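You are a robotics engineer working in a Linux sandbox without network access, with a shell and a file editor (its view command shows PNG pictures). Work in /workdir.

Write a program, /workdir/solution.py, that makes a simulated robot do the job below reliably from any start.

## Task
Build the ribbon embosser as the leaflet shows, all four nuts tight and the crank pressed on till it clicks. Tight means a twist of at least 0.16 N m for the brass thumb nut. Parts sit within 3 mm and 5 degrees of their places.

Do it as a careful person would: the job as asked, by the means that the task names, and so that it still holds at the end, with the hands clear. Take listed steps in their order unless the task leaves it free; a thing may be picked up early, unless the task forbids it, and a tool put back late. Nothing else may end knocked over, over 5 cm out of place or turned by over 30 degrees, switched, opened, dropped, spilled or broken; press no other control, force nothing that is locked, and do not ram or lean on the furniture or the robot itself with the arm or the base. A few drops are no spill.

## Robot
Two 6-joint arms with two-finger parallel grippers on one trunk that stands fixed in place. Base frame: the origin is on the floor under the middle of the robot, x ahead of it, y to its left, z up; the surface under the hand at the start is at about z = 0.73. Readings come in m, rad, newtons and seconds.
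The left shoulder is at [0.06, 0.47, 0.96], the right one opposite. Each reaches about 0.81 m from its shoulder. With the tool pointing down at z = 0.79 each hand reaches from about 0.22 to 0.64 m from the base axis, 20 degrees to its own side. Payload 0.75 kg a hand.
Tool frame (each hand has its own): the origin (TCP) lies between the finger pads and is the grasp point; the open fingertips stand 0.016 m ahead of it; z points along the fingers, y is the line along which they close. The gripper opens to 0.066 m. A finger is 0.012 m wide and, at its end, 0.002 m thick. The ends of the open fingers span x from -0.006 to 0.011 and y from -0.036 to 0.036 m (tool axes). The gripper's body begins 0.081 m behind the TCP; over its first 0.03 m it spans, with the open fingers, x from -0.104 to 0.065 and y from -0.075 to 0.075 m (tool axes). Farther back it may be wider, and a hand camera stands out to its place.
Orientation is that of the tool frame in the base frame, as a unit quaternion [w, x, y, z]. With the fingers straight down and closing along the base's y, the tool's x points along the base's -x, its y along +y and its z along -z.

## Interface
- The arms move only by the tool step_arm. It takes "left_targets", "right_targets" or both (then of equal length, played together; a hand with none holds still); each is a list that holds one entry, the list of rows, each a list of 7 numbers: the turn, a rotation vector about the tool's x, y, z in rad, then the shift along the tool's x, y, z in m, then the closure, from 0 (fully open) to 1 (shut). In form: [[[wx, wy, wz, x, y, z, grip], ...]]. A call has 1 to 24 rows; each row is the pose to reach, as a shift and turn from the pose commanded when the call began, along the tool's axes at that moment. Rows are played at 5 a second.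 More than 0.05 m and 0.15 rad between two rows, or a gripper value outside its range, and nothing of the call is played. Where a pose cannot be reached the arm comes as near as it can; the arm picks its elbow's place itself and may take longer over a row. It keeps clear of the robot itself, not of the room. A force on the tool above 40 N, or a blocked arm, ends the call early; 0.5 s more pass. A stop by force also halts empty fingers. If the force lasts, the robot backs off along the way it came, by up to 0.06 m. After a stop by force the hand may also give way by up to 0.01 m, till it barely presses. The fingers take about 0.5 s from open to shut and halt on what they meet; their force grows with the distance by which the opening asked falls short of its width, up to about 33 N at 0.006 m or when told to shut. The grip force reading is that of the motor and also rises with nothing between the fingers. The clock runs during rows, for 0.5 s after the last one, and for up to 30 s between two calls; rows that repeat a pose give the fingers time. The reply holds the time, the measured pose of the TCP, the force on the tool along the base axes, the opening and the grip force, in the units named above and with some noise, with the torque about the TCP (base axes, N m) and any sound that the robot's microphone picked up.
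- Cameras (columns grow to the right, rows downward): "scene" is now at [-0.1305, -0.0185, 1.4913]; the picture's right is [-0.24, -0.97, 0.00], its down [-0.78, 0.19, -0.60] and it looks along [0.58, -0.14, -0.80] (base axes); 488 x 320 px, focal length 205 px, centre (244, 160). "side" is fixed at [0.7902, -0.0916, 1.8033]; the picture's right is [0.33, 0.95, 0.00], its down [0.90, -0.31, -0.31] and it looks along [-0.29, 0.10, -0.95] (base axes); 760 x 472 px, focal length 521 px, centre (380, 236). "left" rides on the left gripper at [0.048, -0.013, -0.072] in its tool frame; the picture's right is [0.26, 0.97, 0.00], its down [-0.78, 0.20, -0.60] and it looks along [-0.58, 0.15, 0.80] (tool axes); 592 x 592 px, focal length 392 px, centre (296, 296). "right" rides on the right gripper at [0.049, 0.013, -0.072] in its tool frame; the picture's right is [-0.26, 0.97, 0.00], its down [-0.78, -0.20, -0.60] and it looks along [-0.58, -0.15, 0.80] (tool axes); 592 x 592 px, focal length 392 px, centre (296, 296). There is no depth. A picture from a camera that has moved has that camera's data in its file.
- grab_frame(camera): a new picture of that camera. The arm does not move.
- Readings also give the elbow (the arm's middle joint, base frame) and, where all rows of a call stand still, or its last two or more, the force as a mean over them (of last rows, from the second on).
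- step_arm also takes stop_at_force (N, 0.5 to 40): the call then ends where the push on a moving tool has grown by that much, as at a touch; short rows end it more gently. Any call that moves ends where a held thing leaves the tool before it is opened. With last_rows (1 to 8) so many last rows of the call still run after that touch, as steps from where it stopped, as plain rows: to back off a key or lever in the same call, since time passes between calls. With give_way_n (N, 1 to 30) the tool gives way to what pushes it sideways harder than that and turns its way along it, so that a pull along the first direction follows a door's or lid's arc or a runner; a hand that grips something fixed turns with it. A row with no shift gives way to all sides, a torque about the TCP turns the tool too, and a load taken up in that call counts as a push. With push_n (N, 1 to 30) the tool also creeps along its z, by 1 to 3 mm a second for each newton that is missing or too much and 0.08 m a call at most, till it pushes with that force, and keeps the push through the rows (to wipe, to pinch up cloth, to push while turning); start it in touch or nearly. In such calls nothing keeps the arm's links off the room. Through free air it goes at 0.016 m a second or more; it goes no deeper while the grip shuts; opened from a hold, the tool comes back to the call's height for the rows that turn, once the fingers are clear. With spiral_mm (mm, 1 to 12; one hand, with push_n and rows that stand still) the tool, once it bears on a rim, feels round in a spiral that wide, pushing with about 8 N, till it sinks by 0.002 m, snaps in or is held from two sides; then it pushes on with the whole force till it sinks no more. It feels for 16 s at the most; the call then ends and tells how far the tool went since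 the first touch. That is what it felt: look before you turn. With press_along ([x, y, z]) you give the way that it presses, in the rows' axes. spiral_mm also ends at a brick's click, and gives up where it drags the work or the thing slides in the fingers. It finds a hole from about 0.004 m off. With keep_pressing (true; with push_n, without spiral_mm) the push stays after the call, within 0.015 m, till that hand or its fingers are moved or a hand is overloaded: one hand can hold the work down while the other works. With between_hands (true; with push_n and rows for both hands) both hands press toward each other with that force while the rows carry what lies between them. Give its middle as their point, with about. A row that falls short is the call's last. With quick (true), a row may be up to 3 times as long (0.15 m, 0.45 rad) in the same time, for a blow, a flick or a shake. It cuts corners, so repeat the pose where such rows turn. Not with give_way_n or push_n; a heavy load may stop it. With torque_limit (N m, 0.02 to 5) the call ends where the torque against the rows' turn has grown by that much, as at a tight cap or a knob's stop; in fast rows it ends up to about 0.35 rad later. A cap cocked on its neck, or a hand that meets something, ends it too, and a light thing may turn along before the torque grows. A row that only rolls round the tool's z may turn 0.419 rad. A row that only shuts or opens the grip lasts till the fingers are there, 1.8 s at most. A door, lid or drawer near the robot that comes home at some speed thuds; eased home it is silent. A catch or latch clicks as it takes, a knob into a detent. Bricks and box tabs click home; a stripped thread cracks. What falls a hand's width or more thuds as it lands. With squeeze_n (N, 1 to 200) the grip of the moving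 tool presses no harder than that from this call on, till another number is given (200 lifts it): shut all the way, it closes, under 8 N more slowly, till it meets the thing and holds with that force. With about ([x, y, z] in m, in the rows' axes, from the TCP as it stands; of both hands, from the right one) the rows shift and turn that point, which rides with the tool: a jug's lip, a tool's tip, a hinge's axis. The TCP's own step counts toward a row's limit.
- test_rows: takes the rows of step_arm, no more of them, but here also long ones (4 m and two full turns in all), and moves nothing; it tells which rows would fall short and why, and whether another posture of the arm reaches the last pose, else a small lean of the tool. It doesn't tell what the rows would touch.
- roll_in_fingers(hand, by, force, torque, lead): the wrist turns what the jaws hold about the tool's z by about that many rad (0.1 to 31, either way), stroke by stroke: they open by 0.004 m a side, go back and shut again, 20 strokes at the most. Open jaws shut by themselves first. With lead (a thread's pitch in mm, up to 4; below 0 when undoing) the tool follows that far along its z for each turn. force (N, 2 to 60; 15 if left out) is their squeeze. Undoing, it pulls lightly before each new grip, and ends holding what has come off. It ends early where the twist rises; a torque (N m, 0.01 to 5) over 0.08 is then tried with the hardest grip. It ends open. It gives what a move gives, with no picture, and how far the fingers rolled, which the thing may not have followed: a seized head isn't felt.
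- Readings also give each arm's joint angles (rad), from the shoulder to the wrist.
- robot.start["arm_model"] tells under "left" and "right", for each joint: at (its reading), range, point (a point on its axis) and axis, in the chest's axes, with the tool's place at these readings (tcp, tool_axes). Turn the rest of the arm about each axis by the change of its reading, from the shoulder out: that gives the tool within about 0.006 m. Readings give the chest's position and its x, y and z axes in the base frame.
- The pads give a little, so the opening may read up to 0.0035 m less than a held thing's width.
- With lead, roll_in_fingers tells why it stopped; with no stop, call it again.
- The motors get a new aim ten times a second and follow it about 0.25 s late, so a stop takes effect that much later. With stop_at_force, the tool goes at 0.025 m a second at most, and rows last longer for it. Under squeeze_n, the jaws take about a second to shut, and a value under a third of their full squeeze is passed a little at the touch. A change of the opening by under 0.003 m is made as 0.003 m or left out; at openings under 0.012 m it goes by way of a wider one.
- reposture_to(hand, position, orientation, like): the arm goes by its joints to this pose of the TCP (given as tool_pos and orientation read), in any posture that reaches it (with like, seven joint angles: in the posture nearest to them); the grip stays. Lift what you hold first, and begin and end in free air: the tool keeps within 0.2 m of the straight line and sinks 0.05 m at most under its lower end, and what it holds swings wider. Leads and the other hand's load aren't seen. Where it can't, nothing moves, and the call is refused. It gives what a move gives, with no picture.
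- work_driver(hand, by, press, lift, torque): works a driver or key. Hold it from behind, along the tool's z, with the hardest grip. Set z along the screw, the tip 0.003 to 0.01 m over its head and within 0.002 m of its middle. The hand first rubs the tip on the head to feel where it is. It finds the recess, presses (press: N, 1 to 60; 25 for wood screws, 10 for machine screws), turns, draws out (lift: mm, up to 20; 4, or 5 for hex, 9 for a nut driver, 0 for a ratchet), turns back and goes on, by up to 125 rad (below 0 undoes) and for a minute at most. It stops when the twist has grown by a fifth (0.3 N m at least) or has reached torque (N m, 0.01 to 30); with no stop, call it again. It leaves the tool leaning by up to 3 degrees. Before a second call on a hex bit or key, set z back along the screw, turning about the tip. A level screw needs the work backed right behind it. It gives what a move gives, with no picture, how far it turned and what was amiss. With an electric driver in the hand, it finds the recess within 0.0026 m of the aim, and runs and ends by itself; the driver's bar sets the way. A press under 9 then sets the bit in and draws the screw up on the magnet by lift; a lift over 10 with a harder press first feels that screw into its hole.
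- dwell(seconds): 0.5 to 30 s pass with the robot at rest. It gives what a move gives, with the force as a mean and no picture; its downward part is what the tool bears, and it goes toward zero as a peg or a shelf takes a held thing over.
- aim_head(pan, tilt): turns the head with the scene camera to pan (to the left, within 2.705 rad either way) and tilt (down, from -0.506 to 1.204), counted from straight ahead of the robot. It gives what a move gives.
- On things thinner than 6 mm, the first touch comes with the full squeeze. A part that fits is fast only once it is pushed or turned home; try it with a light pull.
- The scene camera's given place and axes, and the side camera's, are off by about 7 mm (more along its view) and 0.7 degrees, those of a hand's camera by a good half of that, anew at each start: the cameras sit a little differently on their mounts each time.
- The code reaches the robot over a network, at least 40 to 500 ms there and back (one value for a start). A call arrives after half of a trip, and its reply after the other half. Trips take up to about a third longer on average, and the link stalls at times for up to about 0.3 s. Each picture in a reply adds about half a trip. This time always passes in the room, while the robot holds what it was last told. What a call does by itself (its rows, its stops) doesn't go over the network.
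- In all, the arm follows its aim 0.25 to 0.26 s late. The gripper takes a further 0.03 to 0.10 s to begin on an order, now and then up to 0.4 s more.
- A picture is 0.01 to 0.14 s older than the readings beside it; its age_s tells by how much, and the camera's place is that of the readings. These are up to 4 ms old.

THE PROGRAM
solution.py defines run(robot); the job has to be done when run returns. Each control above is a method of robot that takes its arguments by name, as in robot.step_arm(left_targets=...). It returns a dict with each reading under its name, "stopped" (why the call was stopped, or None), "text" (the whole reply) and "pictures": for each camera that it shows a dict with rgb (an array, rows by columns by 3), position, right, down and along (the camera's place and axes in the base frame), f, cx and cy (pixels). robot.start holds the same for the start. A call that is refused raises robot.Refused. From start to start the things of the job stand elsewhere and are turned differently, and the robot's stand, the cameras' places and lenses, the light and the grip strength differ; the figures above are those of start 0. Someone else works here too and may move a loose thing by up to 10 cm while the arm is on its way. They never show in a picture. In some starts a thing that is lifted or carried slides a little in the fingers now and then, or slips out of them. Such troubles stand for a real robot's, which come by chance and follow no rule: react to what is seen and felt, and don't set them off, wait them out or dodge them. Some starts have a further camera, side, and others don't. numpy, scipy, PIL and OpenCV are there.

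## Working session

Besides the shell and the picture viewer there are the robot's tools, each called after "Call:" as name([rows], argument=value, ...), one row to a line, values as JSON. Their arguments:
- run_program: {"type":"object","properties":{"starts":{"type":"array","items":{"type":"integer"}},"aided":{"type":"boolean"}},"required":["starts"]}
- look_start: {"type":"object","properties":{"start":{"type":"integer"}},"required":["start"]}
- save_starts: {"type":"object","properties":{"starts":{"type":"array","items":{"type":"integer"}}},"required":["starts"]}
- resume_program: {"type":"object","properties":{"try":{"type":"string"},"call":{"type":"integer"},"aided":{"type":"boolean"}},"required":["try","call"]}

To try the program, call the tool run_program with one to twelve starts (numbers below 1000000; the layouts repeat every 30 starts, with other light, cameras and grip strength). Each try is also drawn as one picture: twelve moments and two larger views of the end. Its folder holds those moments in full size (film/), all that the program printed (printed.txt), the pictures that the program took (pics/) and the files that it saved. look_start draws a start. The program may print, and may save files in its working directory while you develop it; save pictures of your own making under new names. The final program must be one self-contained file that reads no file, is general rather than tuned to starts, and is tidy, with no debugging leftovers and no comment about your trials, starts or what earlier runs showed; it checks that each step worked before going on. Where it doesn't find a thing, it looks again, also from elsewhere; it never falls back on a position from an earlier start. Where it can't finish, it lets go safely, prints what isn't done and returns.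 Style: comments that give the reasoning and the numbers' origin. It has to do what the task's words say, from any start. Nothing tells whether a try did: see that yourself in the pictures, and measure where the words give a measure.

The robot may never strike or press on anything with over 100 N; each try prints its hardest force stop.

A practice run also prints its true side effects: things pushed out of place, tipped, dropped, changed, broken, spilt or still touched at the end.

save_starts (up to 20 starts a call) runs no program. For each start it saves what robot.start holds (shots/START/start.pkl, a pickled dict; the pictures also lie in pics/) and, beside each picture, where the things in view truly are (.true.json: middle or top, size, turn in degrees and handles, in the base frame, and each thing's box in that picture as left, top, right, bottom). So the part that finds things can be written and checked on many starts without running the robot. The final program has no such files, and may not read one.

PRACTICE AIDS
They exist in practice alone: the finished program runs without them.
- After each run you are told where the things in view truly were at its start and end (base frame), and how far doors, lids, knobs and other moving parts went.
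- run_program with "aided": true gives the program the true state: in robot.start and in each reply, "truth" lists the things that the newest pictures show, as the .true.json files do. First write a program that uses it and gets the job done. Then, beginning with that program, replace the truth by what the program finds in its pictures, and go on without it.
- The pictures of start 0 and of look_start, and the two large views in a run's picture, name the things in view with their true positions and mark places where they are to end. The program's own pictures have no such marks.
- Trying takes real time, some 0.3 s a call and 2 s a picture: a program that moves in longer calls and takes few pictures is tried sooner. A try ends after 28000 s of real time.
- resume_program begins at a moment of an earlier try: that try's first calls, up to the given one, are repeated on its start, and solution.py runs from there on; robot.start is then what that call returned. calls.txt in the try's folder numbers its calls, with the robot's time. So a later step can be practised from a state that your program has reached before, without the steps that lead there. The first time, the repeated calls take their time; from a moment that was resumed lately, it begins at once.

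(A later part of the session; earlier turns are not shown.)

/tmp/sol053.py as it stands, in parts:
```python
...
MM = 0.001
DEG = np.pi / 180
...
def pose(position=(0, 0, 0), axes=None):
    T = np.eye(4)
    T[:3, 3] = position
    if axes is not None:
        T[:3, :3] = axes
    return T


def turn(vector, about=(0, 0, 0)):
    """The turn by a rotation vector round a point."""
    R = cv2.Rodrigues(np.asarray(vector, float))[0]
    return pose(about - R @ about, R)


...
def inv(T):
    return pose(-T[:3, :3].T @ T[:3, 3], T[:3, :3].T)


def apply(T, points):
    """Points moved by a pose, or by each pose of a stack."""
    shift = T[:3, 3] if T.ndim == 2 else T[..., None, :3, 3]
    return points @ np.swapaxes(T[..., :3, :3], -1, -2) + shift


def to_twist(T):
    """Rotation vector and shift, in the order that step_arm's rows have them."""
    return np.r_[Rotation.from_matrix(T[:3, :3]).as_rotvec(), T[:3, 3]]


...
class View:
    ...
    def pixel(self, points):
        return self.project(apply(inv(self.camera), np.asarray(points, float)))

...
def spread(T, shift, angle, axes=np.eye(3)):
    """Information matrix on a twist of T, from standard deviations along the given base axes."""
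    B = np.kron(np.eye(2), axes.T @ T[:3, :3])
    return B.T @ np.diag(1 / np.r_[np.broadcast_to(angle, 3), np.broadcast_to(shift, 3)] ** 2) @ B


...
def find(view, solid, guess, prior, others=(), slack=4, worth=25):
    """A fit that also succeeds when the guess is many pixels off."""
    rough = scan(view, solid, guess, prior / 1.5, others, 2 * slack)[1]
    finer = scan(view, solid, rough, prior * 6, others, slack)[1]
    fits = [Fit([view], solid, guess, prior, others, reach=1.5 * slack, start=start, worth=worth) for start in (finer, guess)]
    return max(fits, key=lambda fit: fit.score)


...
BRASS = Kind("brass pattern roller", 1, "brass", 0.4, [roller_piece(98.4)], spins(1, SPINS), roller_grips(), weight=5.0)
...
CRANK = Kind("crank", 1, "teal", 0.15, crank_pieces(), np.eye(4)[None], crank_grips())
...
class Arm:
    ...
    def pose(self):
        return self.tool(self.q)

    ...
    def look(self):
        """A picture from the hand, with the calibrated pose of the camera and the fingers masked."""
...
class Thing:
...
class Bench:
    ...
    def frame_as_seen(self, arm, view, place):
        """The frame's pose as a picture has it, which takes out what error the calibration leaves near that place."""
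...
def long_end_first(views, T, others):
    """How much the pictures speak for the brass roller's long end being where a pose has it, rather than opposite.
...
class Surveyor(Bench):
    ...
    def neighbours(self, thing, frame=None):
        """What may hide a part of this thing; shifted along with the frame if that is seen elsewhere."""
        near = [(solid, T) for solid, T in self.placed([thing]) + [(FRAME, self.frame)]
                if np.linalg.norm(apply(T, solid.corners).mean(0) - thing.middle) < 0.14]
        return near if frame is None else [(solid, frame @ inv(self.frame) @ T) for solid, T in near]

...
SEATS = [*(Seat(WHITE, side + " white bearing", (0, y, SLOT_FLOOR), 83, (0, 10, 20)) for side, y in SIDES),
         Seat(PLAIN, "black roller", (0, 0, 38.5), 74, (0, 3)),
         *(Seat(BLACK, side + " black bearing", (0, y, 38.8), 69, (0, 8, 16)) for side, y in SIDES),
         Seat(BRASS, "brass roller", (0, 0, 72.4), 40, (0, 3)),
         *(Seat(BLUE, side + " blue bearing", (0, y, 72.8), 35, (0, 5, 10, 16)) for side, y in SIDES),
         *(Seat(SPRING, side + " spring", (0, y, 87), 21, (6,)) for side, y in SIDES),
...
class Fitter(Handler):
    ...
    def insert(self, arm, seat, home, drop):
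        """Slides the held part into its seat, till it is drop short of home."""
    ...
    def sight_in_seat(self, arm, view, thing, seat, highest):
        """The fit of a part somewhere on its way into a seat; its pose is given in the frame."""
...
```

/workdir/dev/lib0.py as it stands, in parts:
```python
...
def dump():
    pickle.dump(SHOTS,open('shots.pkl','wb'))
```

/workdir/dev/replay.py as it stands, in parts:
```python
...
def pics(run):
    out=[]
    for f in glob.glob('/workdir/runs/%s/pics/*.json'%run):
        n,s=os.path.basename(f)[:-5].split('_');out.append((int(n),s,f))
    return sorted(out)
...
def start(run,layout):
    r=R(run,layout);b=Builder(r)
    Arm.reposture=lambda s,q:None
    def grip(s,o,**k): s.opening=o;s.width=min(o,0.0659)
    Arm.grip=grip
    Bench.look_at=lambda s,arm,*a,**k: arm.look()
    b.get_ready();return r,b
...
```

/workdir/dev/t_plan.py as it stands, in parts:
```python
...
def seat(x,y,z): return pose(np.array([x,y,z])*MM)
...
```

View /tmp/a.png

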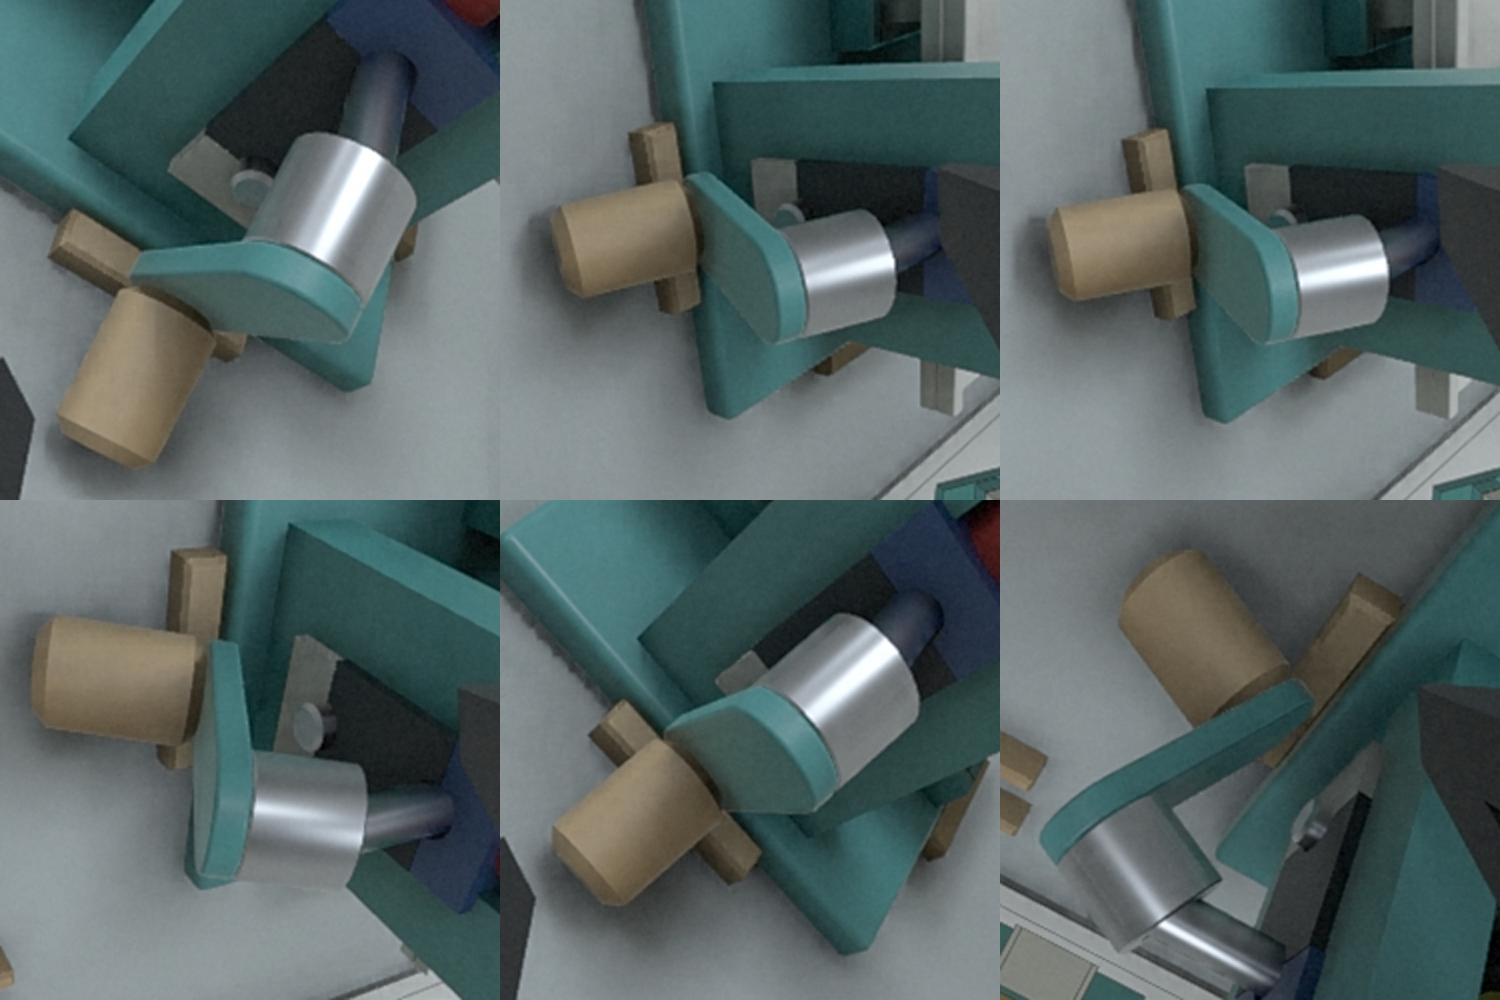

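```bash
cd /workdir; export OMP_NUM_THREADS=1; cat > dev/t_cr.py <<'E'
import sys;sys.path.insert(0,'/workdir/dev')
from replay import *
r,b=start('053_start495',15);arm=b.arms[1];seat=SEATS[-1]
for s in SEATS[:-1]:
    t=Thing(s.kind,b.frame@s.pose);t.seat=s.pose;b.things.append(t)
thing=Thing(CRANK,b.frame@seat.pose);b.things.append(thing);out=[];P=None
for n in (1144,1155,1165,1171,1173,1176):
    r.p=[p for p in pics('053_start495') if p[0]==n];arm.width=.0659;view=arm.look();thing.pose=b.frame@seat.pose
    old=b.sight_in_seat(arm,view,thing,seat,seat.depth)
    frame=b.frame_as_seen(arm,view,seat.pose[:3,3]);others=b.neighbours(thing,frame);angles=np.array([2,8,2])*DEG
    G=[frame@pose(h*MM*seat.axis)@seat.pose@turn(d*DEG*Z,15*MM*Y) for h,d in ((12,20),(14,26),(16,20),(16,32))]
    fs=[find(view,CRANK.solid,T,spread(T,2.5*MM,angles*[2.5,1,2.5],frame[:3,:3]),others) for T in G];f=max(fs,key=lambda f:f.score)
    d=lambda T:(to_twist(inv(seat.pose)@T)[:3]/DEG,(apply(T,15*MM*Y)-apply(seat.pose,15*MM*Y))*1e3)
    print(n,'old %.2f'%old.score,*d(old.pose),'new',np.array([x.score for x in fs]),f.count,*d(inv(frame)@f.pose),flush=True)
    if n==1165: pickle.dump(inv(frame)@f.pose,open('/tmp/crank.pkl','wb'))
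E
cat > dev/t_le.py <<'E'
import sys;sys.path.insert(0,'/workdir/dev')
from replay import *
r,b=start('053_start503',23);arm=b.arms[0];T=b.frame@pose(np.array([78,211.5,16.2])*MM)
for n in (405,407):
    r.p=[p for p in pics('053_start503') if p[0]==n];arm.width=.053;view=arm.look();U=find(view,BRASS.solid,T,spread(T,4*MM,3*DEG));print(n,U.score,long_end_first([view],U.pose,[]),flush=True)
T=U.pose;allp=pics('053_start503');ev=[]
for p in allp:
    if 40<p[0]<125 and p[1]=='left':
        r.p=[p];arm.width=.0659;view=arm.look();uv=view.pixel(apply(T,np.array([[0,0,0]])))
        if (uv>0).all() and (uv<592).all(): ev.append((p[0],int(np.linalg.norm(view.camera[:3,3]-T[:3,3])*1e3),round(long_end_first([view],T,[]),1)))
print(ev)
E
(timeout 150 python3 dev/t_cr.py & timeout 150 python3 dev/t_le.py; wait)
```

```text
405 0.5215731396064167 5.550539464599728
407 0.5146770225031022 0.9098372358357535
1144 old 0.48 [ 2.02  1.81 20.57] [ -1.84 -15.67  -2.54] new [0.71 0.71 0.71 0.71] 311 [ 1.37  1.8  23.77] [ -1.   -14.13  -3.23]
[(80, 283, np.float64(12.8)), (83, 273, np.float64(9.1)), (90, 375, np.float64(8.8)), (92, 349, np.float64(4.2)), (95, 374, np.float64(5.1)), (99, 329, np.float64(9.5)), (103, 423, np.float64(13.6)), (106, 370, np.float64(9.1)), (116, 347, 0.0)]
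1155 old 0.44 [ 0.84  4.75 22.62] [ -2.28 -15.21  -0.61] new [0.71 0.71 0.68 0.71] 273 [-0.64  4.43 28.08] [ -1.55 -13.02  -1.06]
1165 old 0.40 [ 2.87  2.94 22.99] [ -2.86 -14.75  -0.56] new [0.67 0.68 0.66 0.67] 268 [ 3.62  1.84 27.85] [ -1.89 -12.7   -1.14]
1171 old 0.45 [ 3.41  3.3  24.29] [ -2.15 -13.4   -1.39] new [0.69 0.7  0.68 0.68] 301 [ 3.86  2.15 27.71] [ -1.49 -12.57  -1.74]
1173 old 0.31 [ 3.47  2.13 20.6 ] [ -2.89 -16.41  -0.06] new [0.67 0.67 0.66 0.68] 302 [ 3.47  1.82 27.93] [ -1.97 -12.58  -1.13]
1176 old 0.27 [ 1.32  2.86 24.63] [  0.46 -15.01   2.21] new [0.72 0.72 0.72 0.72] 349 [ 3.17  2.38 28.22] [ -1.87 -13.39  -1.44]
```

```bash
cd /workdir; ls; cat src/l_seats.py
```

```text
__pycache__
dev
pics
runs
shots
solution.py
src
start0


# ---------------------------------------------------------------- seating parts

HOVER = 14 * MM         # a part is lined up this far short of its seat's mouth
POKES = np.array([(0, 0), (0, 0), (0, 0), (1, 0), (-1, 0), (0, 1), (0, -1), (0, 0), (1, 1), (-1, -1), (1, -1), (-1, 1)]) * 1.1 * MM


class Seat:
    """Where a part belongs in the frame.

    It comes in along -axis and meets the mouth depth mm before it is home. Where the fingers can't
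    follow it so far, it is let go one of the drops short of home, or turned: see releases, which
    are (drop in mm, turn, cost).
    """

    def __init__(self, kind, name, place, depth, drops=(0,), releases=(), axis=Z, axes=None, slack=0):
        self.kind, self.name, self.pose = kind, name, pose(np.array(place) * MM, axes)
        self.depth, self.axis, self.slack = depth * MM, axis, slack * DEG
        self.releases = [*((drop, np.eye(4), drop / 25) for drop in drops), *releases]

    def takes(self, T):
        """Whether a part at that pose in the frame is home: the task's 3 mm and 5 degrees, and less along the way in."""
        own_axis = self.axis @ self.pose[:3, :3]
        centre = own_axis * (self.kind.middle @ own_axis)
        off, lean = apply(T, centre) - apply(self.pose, centre), np.linalg.norm(swing(T[:3, :3] @ own_axis, self.axis))
        right_way_round = self.kind is not BRASS or T[1, 1] > 0
        return abs(off @ self.axis) < 2.2 * MM and np.linalg.norm(off) < 3 * MM and lean < 5 * DEG and right_way_round

    def stations(self, frame):
        stations = []
        for drop, twist, cost in self.releases:
            # A table that leans to one side comes from farther out and a little to the other, to get past the nuts.
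            aside = abs(twist[1, 2]) * np.sign(twist[:3, 2]) * [25 * MM, -6 * MM, 0]
            way = frame[:3, :3] @ ((self.depth + HOVER - drop * MM) * self.axis + aside)
            stations.append(Station(frame @ pose(drop * MM * self.axis) @ self.pose @ twist, way, cost, drop * MM, self.slack, True))
        return stations


def table_tilts(outward):
    """Leaning by these angles, a foot finds its socket corner first, and the fingers have room at the end of their reach."""
    return [(4.5, turn(x * DEG * X) @ turn(outward * 6 * DEG * Y), abs(x) / 25) for x in (-6, 6, -11, 11, -16, 16)]


RAIL = np.array([0, -36, 43]) * MM          # on the outer face of a feed table's right rail
RAIL_TOUCHES = np.array([turn(-pitch * DEG * X, RAIL) @ tool         # shut fingertips against that face
                         for pitch, x, angle in itertools.product(range(16, 41, 6), (-22, -14, 0, 14, 22), range(-36, 37, 3))
                         for tool, *_ in pinches(RAIL / MM + x * X, Z, 0, Y, [angle], -4.9 * abs(np.sin(angle * DEG)))])
PEG = 12 * MM               # a spring meets its peg this far from home
TOUCHES = combined(spins(2, SPINS), np.array([      # for pushing along -z, with the fingertips' leading corners abreast of the origin
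    tool for lean in range(0, 51, 10) for tool, *_ in pinches(
        (-4.9 * min(lean / 20, 1) * np.cos(lean * DEG), 0, 4.9 * np.sin(lean * DEG)), Y, 0, -Z, [lean])]))
SIDES = (("left", POST_Y), ("right", -POST_Y))
SEATS = [*(Seat(WHITE, side + " white bearing", (0, y, SLOT_FLOOR), 83, (0, 10, 20)) for side, y in SIDES),
         Seat(PLAIN, "black roller", (0, 0, 38.5), 74, (0, 3)),
         *(Seat(BLACK, side + " black bearing", (0, y, 38.8), 69, (0, 8, 16)) for side, y in SIDES),
         Seat(BRASS, "brass roller", (0, 0, 72.4), 40, (0, 3)),
         *(Seat(BLUE, side + " blue bearing", (0, y, 72.8), 35, (0, 5, 10, 16)) for side, y in SIDES),
         *(Seat(SPRING, side + " spring", (0, y, 87), 21, (6,)) for side, y in SIDES),
         *(Seat(BAR, side + " bridge bar", (0, y, POST_TOP), 23.3, (0, 6)) for side, y in SIDES),
         *(Seat(NUT, "%s %s nut" % (end, side), (x, y, 119), 12.1, (4.5,)) for side, y in SIDES
           for end, x in (("far", STUD_X), ("near", -STUD_X))),
         *(Seat(TRAY, end + " feed table", (i * SOCKET_X, 0, SOCKET_FLOOR), 11.5, (), table_tilts(i), slack=2)
           for end, i in (("far", 1), ("near", -1))),
         Seat(CRANK, "crank", (0, -98.4, 72.4), 18.3, (), [(1, turn(-i * a * DEG * Y), a / 200) for a in range(50, 141, 10) for i in (1, -1)],
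              -Y, turn(90 * DEG * Y)[:3, :3])]


def bear_down(arm, tool, axis, forces, enough):
    """Pushes the hand against an axis towards a pose, harder step by step, till it is low enough. Returns its height then."""
    def height():
        return (arm.pose - tool)[:3, 3] @ axis

    for force in forces:
        if height() > enough:
            arm.press(pose(height() * axis) @ tool, -force * axis)
    reached = height()
    arm.press(arm.pose, 0 * axis)
    return reached


class Fitter(Handler):
    """In these methods home is the part's pose in the frame, and heights count from there along the seat's axis."""

    def line_up(self, arm, seat, home, height):
        """Brings the held part to that height, and returns the frame as seen from there."""
        view = arm.look()
        self.check_hold(arm, view)
        frame = self.frame_as_seen(arm, view, seat.pose[:3, 3] + seat.depth * seat.axis)
        self.bring(arm, frame @ pose(height * seat.axis) @ home)
        return frame

    def enter(self, arm, seat, home):
        """Gets the held part into the mouth of its seat. Returns the frame as seen from there.

        Each move ends up to a millimetre or so aside, which is about what the chamfers forgive. So
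        the part is tried lightly, lest it turn in the fingers, and if it lands on the rim, anew.
        """
        across = np.array([X, np.cross(seat.axis, X)])
        self.line_up(arm, seat, home, seat.depth + 9 * MM)
        for aside in POKES:
            frame = self.line_up(arm, seat, home, seat.depth + 5 * MM)
            axis, mouth = frame[:3, :3] @ seat.axis, frame @ pose(aside @ across + seat.depth * seat.axis) @ home
            for _ in range(3):
                if np.linalg.norm(np.cross(self.bring(arm, pose(3 * MM * axis) @ mouth, GENTLE), axis)) < 0.7 * MM:
                    break
            self.bring(arm, pose(-4.5 * MM * axis) @ mouth, GENTLE, free=False)
            for force in (2.5, 5, None):
                if (mouth - arm.pose @ arm.held[1])[:3, 3] @ axis > 3.3 * MM:
                    return frame
                if force:
                    arm.press(arm.pose, -force * axis)
            self.bring(arm, pose(11 * MM * axis) @ mouth, free=False)
        raise Trouble("the %s doesn't go in" % seat.name)

    def insert(self, arm, seat, home, drop):
        """Slides the held part into its seat, till it is drop short of home."""
        end = drop if drop else -2 * MM
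        frame = self.enter(arm, seat, home)
        axis = frame[:3, :3] @ seat.axis
        for height in [*np.arange(seat.depth - 14 * MM, end + 5 * MM, -18 * MM), end]:
            before = arm.pose
            short = -self.bring(arm, frame @ pose(height * seat.axis) @ home, GENTLE, free=False) @ axis
            if short > 7 * MM and (before - arm.pose)[:3, 3] @ axis < 2 * MM:
                raise Trouble("the %s sticks on its way in" % seat.name)

    def watch(self, watcher, arm, seat):
        """Corrects the held part's pose by the other hand's picture. Returns its pose in the frame."""
        view = watcher.look()
        view.camera = self.frame @ inv(self.frame_as_seen(watcher, view, seat.pose[:3, 3])) @ view.camera
        if not self.check_hold(arm, view, ((1.2, 1.2), (2, (3, 7, 3))), arm.solids()[1:2]):
            raise Trouble("the %s isn't seen from the other side" % seat.kind.name)
        return inv(self.frame) @ arm.held[0].pose

    def plant(self, arm, seat, home, drop):
        """Sets a feed table's foot into its socket, watched by the other hand, for the plate hides the foot.

        The leaning foot comes down off centre, so that its lowest corner is sure to get in, and
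        then slides into that corner of the socket.
        """
        watcher, thing = self.other(arm), arm.held[0]
        self.check_hold(arm, arm.look())
        self.look_at(watcher, apply(self.frame, seat.pose[:3, 3] + 30 * MM * Z), 0.16, 50 * DEG, 0, alone=False,
                     shown=apply(self.frame @ pose(seat.depth * Z) @ home, thing.kind.points[::3]))
        lean = home[:3, 2] * [1, 1, 0]
        corner, touch = np.sign(lean), seat.depth + np.abs(lean) @ [10 * MM, 15 * MM, 0]
        goal, bias, in_hand = home, np.zeros(3), arm.held[1]

        def move(aside, height):
            self.bring(arm, self.frame @ pose(bias + aside * MM * corner + height * Z) @ goal, GENTLE, free=height > touch)

        for away in (1.2, 1.2, 0.5, 2.0, 0.5, 1.2):
            for height in (touch + 6 * MM, touch + 3 * MM):
                # Turning the hand costs reach, so the part keeps what it is turned amiss, up to the slack.
                amiss = to_twist(inv(home) @ self.watch(watcher, arm, seat))[:3]
                goal = home @ turn(np.clip(amiss, -seat.slack / 2, seat.slack / 2))
                move(-away, height)
            move(-away, touch - 3.5 * MM)
            move(0.3, seat.depth - 3 * MM)
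            off = self.watch(watcher, arm, seat)[:3, 3] - home[:3, 3]
            if off[2] < touch - 2.5 * MM:       # else it is on the rim, and pushing on would roll it in the fingers
                move(-0.5, drop - 0.5 * MM)
                off = self.watch(watcher, arm, seat)[:3, 3] - home[:3, 3]
            if off[2] < max(touch - 6.8 * MM, seat.depth - 2.5 * MM) and np.abs(off[:2]).max() < 3 * MM:        # no rim is under the foot
                break
            if apart(in_hand, arm.held[1])[1] > 10 * DEG:       # the pinch on the rail won't last
                raise Trouble("the %s has rolled in the fingers" % thing.kind.name)
            move(0, touch + 7 * MM)
            bias = np.clip(bias - 0.6 * off * [1, 1, 0], -2.5 * MM, 2.5 * MM)
        else:
            raise Trouble("the %s doesn't go in" % seat.name)
        # From 8 degrees on it may stay wedged, so the loosened lower finger tips it back, on a lever of 45 mm.
        toward_hand = -home[1, 2] * np.sign(arm.pose[1, 2])
        if toward_hand > 8 * DEG:
            arm.grip(arm.width + 5 * MM)
            arm.follow((arm.line(pose((2 * MM + 45 * MM * (toward_hand - 6 * DEG)) * Z) @ arm.pose), GENTLE), free=False)

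    def poise(self, thing, touches, stations, opening):
        """Brings empty fingers before the easiest of some pushes on a thing. Returns the arm and its pose at the push's end.

        touches are tool poses on the thing, and the stations are where it is to be pushed to.
        """
        relief, options = self.relief([thing]), []
        for arm, station in itertools.product(self.arms, stations):
            costs = reach_costs(arm, touches, station)
            for tool, cost in zip(station.pose @ touches[costs < np.inf], costs[costs < np.inf]):
                options.append((cost + squeeze_costs(relief, tool[None], opening, station)[0], arm, tool, station.way))
        cost, arm, tool, way = min(options, key=lambda option: option[0], default=(np.inf, None, None, None))
        if not np.isfinite(cost):
            raise Trouble("neither hand gets at the %s" % thing.kind.name)
        self.park(self.other(arm))
        arm.opening = opening
        self.travel(arm, arm.joints(pose(way) @ tool))
        arm.reach(pose(way) @ tool)
        return arm, tool

    def rock(self, thing, seat):
        """Frees a feed table that has wedged leaning in its socket. Returns the arm that did so.

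        Shut fingers push the lower rail from the side, or the higher from above; part of the way will do.
        """
        stations = []
        for symmetry in TRAY.symmetries:
            now, freed = thing.pose @ symmetry, between(thing.pose, self.frame @ seat.pose, 0.6) @ symmetry
            end, start = np.array([(0, 2, 0), (0, -6, 0)] if now[2, 1] > 0 else [(0, 12, 5), (0, 12, 15)]) * MM
            stations.append(Station(freed @ pose(end), apply(now, RAIL + start) - apply(freed, RAIL + end)))
        arm, tool = self.poise(thing, RAIL_TOUCHES, stations, 0)
        before = arm.pose
        arm.follow((arm.line(tool), GENTLE), free=False)
        arm.follow((arm.line(before, tool), SLOW))
        return arm

    def start_on_peg(self, arm, seat, home, drop):
        """Pushes the held spring far enough onto its tight peg to stay there; leaning fingers get no farther between the posts."""
        self.line_up(arm, seat, home, seat.depth + 6 * MM)
        frame = self.line_up(arm, seat, home, seat.depth)
        axis, goal = frame[:3, :3] @ seat.axis, frame @ home @ inv(arm.held[1])
        self.bring(arm, frame @ pose((PEG - 2 * MM) * seat.axis) @ home, GENTLE, free=False)
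        if bear_down(arm, goal, axis, (3, 6, 9, 12), drop) > PEG - 2.5 * MM:
            raise Trouble("the %s doesn't find its peg" % seat.name)

    def tamp(self, thing, seat, firmly=False):
        """Pushes a spring home with a fingertip on either side of its bore. Returns the arm that did so."""
        top = Station(self.frame @ seat.pose @ pose(19.8 * MM * Z), (PEG + 8 * MM) * Z)
        arm, tool = self.poise(thing, TOUCHES, [top], 8 * MM)
        frame = self.frame_as_seen(arm, arm.look(), seat.pose[:3, 3] + seat.depth * Z)
        tool, axis = frame @ inv(self.frame) @ tool, frame[:3, 2]
        arm.reach(pose(PEG * axis) @ tool)
        with contextlib.suppress(Stopped):      # friction adds to the force read, which may then pass the robot's limit
            arm.follow((arm.line(tool), GENTLE), free=False)
            bear_down(arm, tool, axis, (9, 14, 18, 22), -4 * MM if firmly else -0.5 * MM)
        arm.follow((arm.line(pose(top.way) @ tool), SLOW), free=False)
        return arm

    def sight_in_seat(self, arm, view, thing, seat, highest):
        """The fit of a part somewhere on its way into a seat; its pose is given in the frame."""
        frame = self.frame_as_seen(arm, view, seat.pose[:3, 3])
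        others, angles = self.neighbours(thing, frame), np.array([2, 8 if seat.kind is CRANK else 2, 2]) * DEG
        guesses = [frame @ pose(height * seat.axis) @ seat.pose for height in np.arange(0, highest + 1 * MM, 4 * MM)]
        if seat.kind is TRAY:       # or leaning as far as the socket lets it
            guesses += [frame @ seat.pose @ from_twist(np.array([x * DEG, y * DEG, 0, 0, 0, 3 * MM]))
                        for x, y in itertools.product((-15, -8, 0, 8, 15), (-6, 0, 6))]
        if seat.kind is CRANK:      # or drooping as far as its loose bore lets it, which is most at the shaft's tip
            guesses += [T @ turn(max(6, 4 * k) * DEG * Z, 13 * MM * Y) for k, T in enumerate(guesses)]
        fit = max((find(view, thing.kind.solid, T, spread(T, 1.5 * MM, angles, frame[:3, :3]), others) for T in guesses),
                  key=lambda fit: (fit.score - 0.2) * np.sqrt(fit.count))
        fit.pose = inv(frame) @ fit.pose
        return fit

    def end_for_end(self, T):
        """The seated brass roller's pose, turned round if a look at both its ends plainly shows the long one on the left."""
        T, evidence = self.frame @ T, 0.0
        for arm in self.arms[::-1]:
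            if evidence < 8:        # a picture errs by up to 4
                with contextlib.suppress(Trouble):
                    view = self.look_at(arm, apply(T, arm.sign * 80 * MM * Y), 0.15, 60 * DEG)
                    evidence += long_end_first([view], T, [(FRAME, self.frame)] + self.built())
        return inv(self.frame) @ T @ turn((evidence < -8) * np.pi * Z)

    def inspect(self, arm, thing, seat, highest):
        """Looks for a part in its seat, up to some height, from several sides if need be.

        Returns its pose in the frame, or None. The frame's own edges make an empty seat score up to 0.44.
        """
        best = None
        for heading in (None, 0, 0.7, -0.7):
            thing.pose = self.frame @ seat.pose
            view = arm.look() if heading is None else self.look_at(arm, thing.middle, 0.15, 45 * DEG, heading)
            fit = self.sight_in_seat(arm, view, thing, seat, highest)
            if fit.score > 0.47 and fit.count > 60:
                if seat.takes(fit.pose):
                    return self.end_for_end(fit.pose) if seat.kind is BRASS else fit.pose
                best = fit if best is None or fit.score > best.score else best
        return best and best.pose
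```

```bash
cd /workdir; cat src/k_handling.py
```

```text
# ---------------------------------------------------------------- taking and leaving parts

class Handler(Surveyor):
    def refit(self, view, thing, shift, angle):
        """Corrects the pose of a lying thing from a close picture."""
        prior = lying_prior(self.frame, thing.kind, thing.pose, shift, angle)
        fit = find(view, thing.kind.solid, thing.pose, prior, self.neighbours(thing))
        if fit.score < 0.27:
            raise Trouble("the %s is no longer where it was" % thing.kind.name)
        thing.pose = fit.pose

    def check_hold(self, arm, view, doubts=(((1.5, 0.4, 1.5), 0.4), ((3, 0.6, 3), (2, 8, 1.5))), others=()):
        """Corrects the held part's pose in the hand. False if too little of it is in sight for that.

        It may have slid, or swung round the closing line: doubts gives the mm and degrees to expect
        in each case. A swing is hard to see from some sides, so it is believed only if it fits clearly better.
        """
        thing, in_hand = arm.held
        solid, tips = Solid.joined([(thing.kind.solid, pose(-TIP) @ in_hand)]), arm.pose @ pose(TIP)
        thing.pose = arm.pose @ in_hand
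        fits = [find(view, solid, tips, spread(np.eye(4), np.array(shift) * MM, np.array(angle) * DEG),
                     [*self.neighbours(thing), *others]) for shift, angle in doubts]
        fit = fits[1] if fits[1].score > 1.15 * fits[0].score else fits[0]
        in_sight = fit.count >= 40
        if arm.width < EMPTY:
            raise Trouble("the %s has slipped out" % thing.kind.name)
        if in_sight and fit.score < 0.27:
            self.find_swung(arm, view, others)
            raise Trouble("the %s has turned in the fingers" % thing.kind.name)
        if in_sight:
            thing.pose = fit.pose @ pose(-TIP) @ in_hand
            arm.held = thing, inv(arm.pose) @ thing.pose
        return in_sight

    def find_swung(self, arm, view, others):
        """Looks for the held part turned far round the closing line or one of its own axes, so that it can be put down."""
        thing, in_hand = arm.held
        others = [*self.neighbours(thing), *others]
        guesses = [arm.pose @ turn(angle * axis, TIP - 3 * MM * Z) @ in_hand
                   for axis in (Y, *in_hand[:3, :3].T) for angle in np.arange(-7, 8) * 14 * DEG]
        guesses.sort(key=lambda T: -scan(view, thing.kind.solid, T, spread(T, 2.5 * MM, 6 * DEG), others, slack=8)[0])
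        fit = max((find(view, thing.kind.solid, T, spread(T, 3 * MM, 8 * DEG), others) for T in guesses[:12]),
                  key=lambda fit: (fit.score - 0.2) * np.sqrt(fit.count))
        if fit.score > 0.42 and fit.count >= 40:
            thing.pose, arm.held = fit.pose, (thing, inv(arm.pose) @ fit.pose)

    def collar_up(self, arm, nut):
        """Looks at a nut that lies flat, and turns its pose over if the collar is on top. Returns whether it is.

        The collar's outline scores over 0.4 where it is, and under 0.27 on a plain face.
        """
        view = self.look_at(arm, nut.middle, 0.15, 75 * DEG)
        self.refit(view, nut, 4 * MM, 6 * DEG)
        on_top = Fit([view], COLLAR, nut.pose, spread(nut.pose, 0.6 * MM, 0.5 * DEG), reach=3, pitch=1.5).score > 0.33
        nut.pose = nut.pose @ turn(on_top * np.pi * X, NUT.middle)
        return on_top

    def grasp(self, arm, thing, number, symmetry):
        kind = thing.kind
        grip, width = kind.grips[number, symmetry], kind.widths[number]
        thing.setbacks[number] += 0.3
        self.park(self.other(arm))
        arm.opening = widest_opening(self.relief([thing]), thing.pose @ grip, width)
        self.travel(arm, arm.joints(thing.pose @ grip @ pose(-APPROACH * Z)))
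        for back, shift, angle in ((25 * MM, 4 * MM, 6 * DEG), (10 * MM, 1.5 * MM, 2 * DEG)):
            self.refit(arm.look(), thing, shift, angle)
            arm.follow((arm.line(thing.pose @ grip @ pose(-back * Z)), SLOW))
        arm.reach(thing.pose @ grip)
        # Shutting centres the part between the fingers and turns it parallel to them.
        off = to_twist(inv(arm.pose) @ thing.pose @ grip) * [1, 1, 0, 1, 0, 1]
        arm.held, arm.taken_from = (thing, from_twist(off) @ inv(grip)), arm.pose @ from_twist(off) @ inv(grip)
        arm.grip(0)
        if not max(width - 5 * MM, EMPTY) < arm.width < width + 2.5 * MM:
            raise Trouble("the fingers didn't shut on the %s as they should" % kind.name)

    def lift(self, arm):
        thing = arm.held[0]
        arm.follow((arm.line(pose(lift_off(thing.kind, thing.pose, way=thing.way_out).way) @ arm.pose), GENTLE * 1.5), free=False)
        if thing.way_out is not None:
            arm.taken_from, thing.way_out = None, None
        self.check_hold(arm, arm.look())

    def swing_in(self, arm):
        """Moves a grasped roller that is too far out to be lifted into the nearer cradle, which is empty by then.

        The shoulder holds still while it is overloaded: the elbow takes the roller over the pegs, and
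        the hand swings round the roller's axis. Returns whether there was such a way.
        """
        thing, in_hand = arm.held
        start, path = arm.pose @ in_hand, []
        end = thing.kind.nearest(self.frame @ NEAR_CRADLE, start)
        for share, height in ((0, 8), *((share, 17) for share in np.linspace(0, 1, 9)), (1, 7), (1, -2.5)):
            q = arm.joints(pose(height * MM * Z) @ between(start, end, share) @ spins(1, np.arange(-50, 50, 0.1) * DEG) @ inv(in_hand))
            path.append(q[np.argmin(np.abs(q[:, 1] - arm.q[1]) + 0.02 * q[:, 2] + np.isinf(strain(q)))])
        path = np.array(path)
        still, tools, relief = np.abs(path[:, 1] - arm.q[1]) < 0.01, arm.tool(path), self.relief()
        # It may have rolled up against something; then it need only get ever farther from that.
        room = np.minimum(relief.room(tools[:-1], self.sweep(arm), 0), 0)
        if (arm.overload((tools @ in_hand)[~still, :3, 3], thing.kind.weight).any() or np.isinf(strain(path[~still])).any()
                or room[-1] < 0 or np.diff(room).min() < 0 or relief.room(tools, BODY_POINTS, 1).min() < 0):
            return False
        path[still, 1], arm.push[1] = arm.q[1], 0
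        arm.follow((path, GENTLE * 2), free=False)
        self.let_go(arm)
        thing.pose, thing.setbacks = end, 0 * thing.setbacks
        return True

    def bring(self, arm, T, step=GENTLE * 1.5, free=True):
        """Moves the held part straight to a pose. Returns what is still missing to there."""
        arm.follow((arm.line(T @ inv(arm.held[1])), step), free=free)
        return T[:3, 3] - (arm.pose @ arm.held[1])[:3, 3]

    def sidestep(self, arm):
        """How far the open hand had best move along its x before it draws back, lest a finger hook under a nut."""
        obstacles = cKDTree(np.concatenate([apply(T, solid.points) for solid, T in [(FRAME, self.frame)] + self.placed()]))
        steps, points = np.array([0, -3, 3, -6, 6]) * MM, finger_points(arm.width)
        paths = approach(arm.pose @ np.array([pose(step * X) for step in steps]))[:, :4]
        room = np.minimum(obstacles.query(apply(paths, points), distance_upper_bound=6 * MM)[0], 6 * MM)
        lack = np.maximum(np.where(points[:, 2] < 0, 6 * MM, 2.5 * MM) - room, 0)
        return steps[np.argmin(lack.max(-1).mean(1) + 0.15 * np.abs(steps))]

    def withdraw(self, arm):
        step = self.sidestep(arm)
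        if step:
            arm.follow((arm.line(arm.pose @ pose(step * X)), GENTLE), free=False)
        arm.draw_back()

    def let_go(self, arm):
        thing, in_hand = arm.held
        thing.pose = arm.pose @ in_hand
        arm.grip(widest_opening(self.relief(), arm.pose, arm.width + 1 * MM))
        arm.held = None
        self.withdraw(arm)

    def leave(self, arm):
        """Lets go of a part on the bench. A light one may cling to a finger, which shows when the fingers shut again."""
        held, tool = arm.held, arm.pose
        for _ in range(4):
            self.let_go(arm)
            if apart(arm.pose, tool)[0] < 40 * MM:      # they might shut on it where it lies
                return
            arm.grip(0)
            if arm.width < EMPTY:
                return
            arm.held = held
            arm.follow((arm.line(tool), GENTLE * 1.5), free=False)
        raise Trouble("the %s clings to the fingers" % held[0].kind.name)

    def set_down(self, arm, T):
        thing = arm.held[0]
        self.check_hold(arm, arm.look())
        self.bring(arm, pose(5 * MM * Z) @ T)
        self.bring(arm, pose(-2 * MM * Z) @ T, GENTLE, free=False)
        self.leave(arm)
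        thing.pose, thing.setbacks = T, 0 * thing.setbacks

    def resting_places(self, arm):
        """Where the held part might be left: where it was taken from, on a free spot, or on one just as it hangs."""
        thing, in_hand = arm.held
        relief = self.relief()
        if arm.taken_from is not None:
            yield [lift_off(thing.kind, arm.taken_from)]
        yield stopovers(self.frame, relief, thing, any_side=True)
        for tool in (arm.pose, DOWN):
            hanging = pose(axes=(tool @ in_hand)[:3, :3]) @ pose(-thing.kind.middle)
            fingertips = apply(hanging @ inv(in_hand), finger_points(arm.width + GAPS[2]))
            hanging[2, 3] -= min(apply(hanging, thing.kind.solid.corners)[:, 2].min(), fingertips[:, 2].min() - 3 * MM)
            yield [lift_off(thing.kind, place @ hanging) for place in free_places(self.frame, relief, apply(hanging, thing.kind.points), 150)]

    def put_down(self, arm):
        """Gets rid of what the hand holds as gently as it can; if no place is within reach, right below."""
        thing, in_hand = arm.held
        if arm.taken_from is not None and apart(arm.pose @ in_hand, arm.taken_from)[0] < 25 * MM:      # hardly moved yet
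            return self.lower(arm)
        for stations in self.resting_places(arm):
            station, T = destination(arm, self.relief(), stations, arm.width)
            if station is not None:
                try:
                    self.travel(arm, arm.joints(pose(station.way) @ T @ inv(in_hand)))
                except Stopped:
                    raise
                except Trouble:
                    continue
                break
        return self.lower(arm)

    def lower(self, arm):
        """Sinks the hand till the held part or a finger meets what is below, and lets go."""
        room = self.relief().room(arm.pose, self.sweep(arm), 0) + 1 * MM
        with contextlib.suppress(Trouble):
            arm.follow((arm.line(pose(-max(room, 0) * Z) @ arm.pose), GENTLE), free=False)
        self.leave(arm)

    def choose(self, kind, goals):
        """The loose part of a kind that is easiest to bring to one of the goals, and the first move for it."""
        plans = []
        for effort in ("direct", "stops", "any way"):
            for thing in [t for t in self.loose(kind) if t.way_out is not None] or self.loose(kind):
                # One that leans on something sits askew in the fingers, so it is laid flat first.
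                relief, direct = self.relief([thing]), not may_lean(self.frame, kind, thing.pose)
                stops = () if effort == "direct" else stopovers(self.frame, relief, thing, effort == "any way")
                ends = goals + topplings(self.frame, relief, thing) if effort == "any way" else goals
                if kind is NUT and thing.pose[2, 2] < 0.7:      # only on the mat can it be made sure that it is upright
                    ends = [stop for stop in stopovers(self.frame, relief, thing) if stop.pose[2, 2] > 0.7]
                cost, move = plan(self.arms, relief, thing, ends, stops, direct)
                if move is not None:
                    plans.append((cost, thing, *move))
            if plans and (effort != "direct" or min(p[0] for p in plans) < STOPOVER_COST + 0.5):
                break
        if not plans:
            raise Trouble("no %s is to be had" % kind.name)
        return min(plans, key=lambda p: p[0])[1:]

    def fetch(self, kind, goals):
        """Brings a part before one of the goals: (the arm that holds it, that goal, its pose there)."""
        for _ in range(7):
            thing, arm, number, symmetry, station = self.choose(kind, goals)
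            self.busy_with = thing
            if kind is NUT and thing.pose[2, 2] > 0.7 and self.collar_up(arm, thing):
                continue
            self.grasp(arm, thing, number, symmetry)
            if thing.way_out is None and arm.overload(thing.middle, kind.weight) and self.swing_in(arm):
                continue
            self.lift(arm)
            station, T = destination(arm, self.relief(), goals if station in goals else [station], kind.widths[number])
            if station is None:
                raise Trouble("the %s sits too far askew in the fingers" % kind.name)
            self.travel(arm, arm.joints(pose(station.way) @ T @ inv(arm.held[1])))
            if station in goals:
                return arm, station, T
            self.set_down(arm, T)
            thing.pose = station.fall @ kind.nearest(station.pose, T)
        raise Trouble("the %s gets no nearer to its seat" % kind.name)

    def empty_hands(self):
        """After a mishap: puts back what is held, and gets both hands out of the way."""
        for arm in self.arms:
            if arm.held:
                arm.grip(0)
            if arm.held and arm.width < EMPTY:
                arm.held[0].pose, arm.held = arm.pose @ arm.held[1], None
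            elif arm.held:
                self.put_down(arm)
            elif arm.opening == 0 and arm.width > EMPTY:        # shut on a part that is in the frame
                arm.grip(min(arm.width + GAPS[1], FULL_OPENING))
                self.withdraw(arm)
            elif arm.adrift and self.sidestep(arm):             # caught on something
                self.withdraw(arm)
        for arm in self.arms:
            self.park(arm)
```

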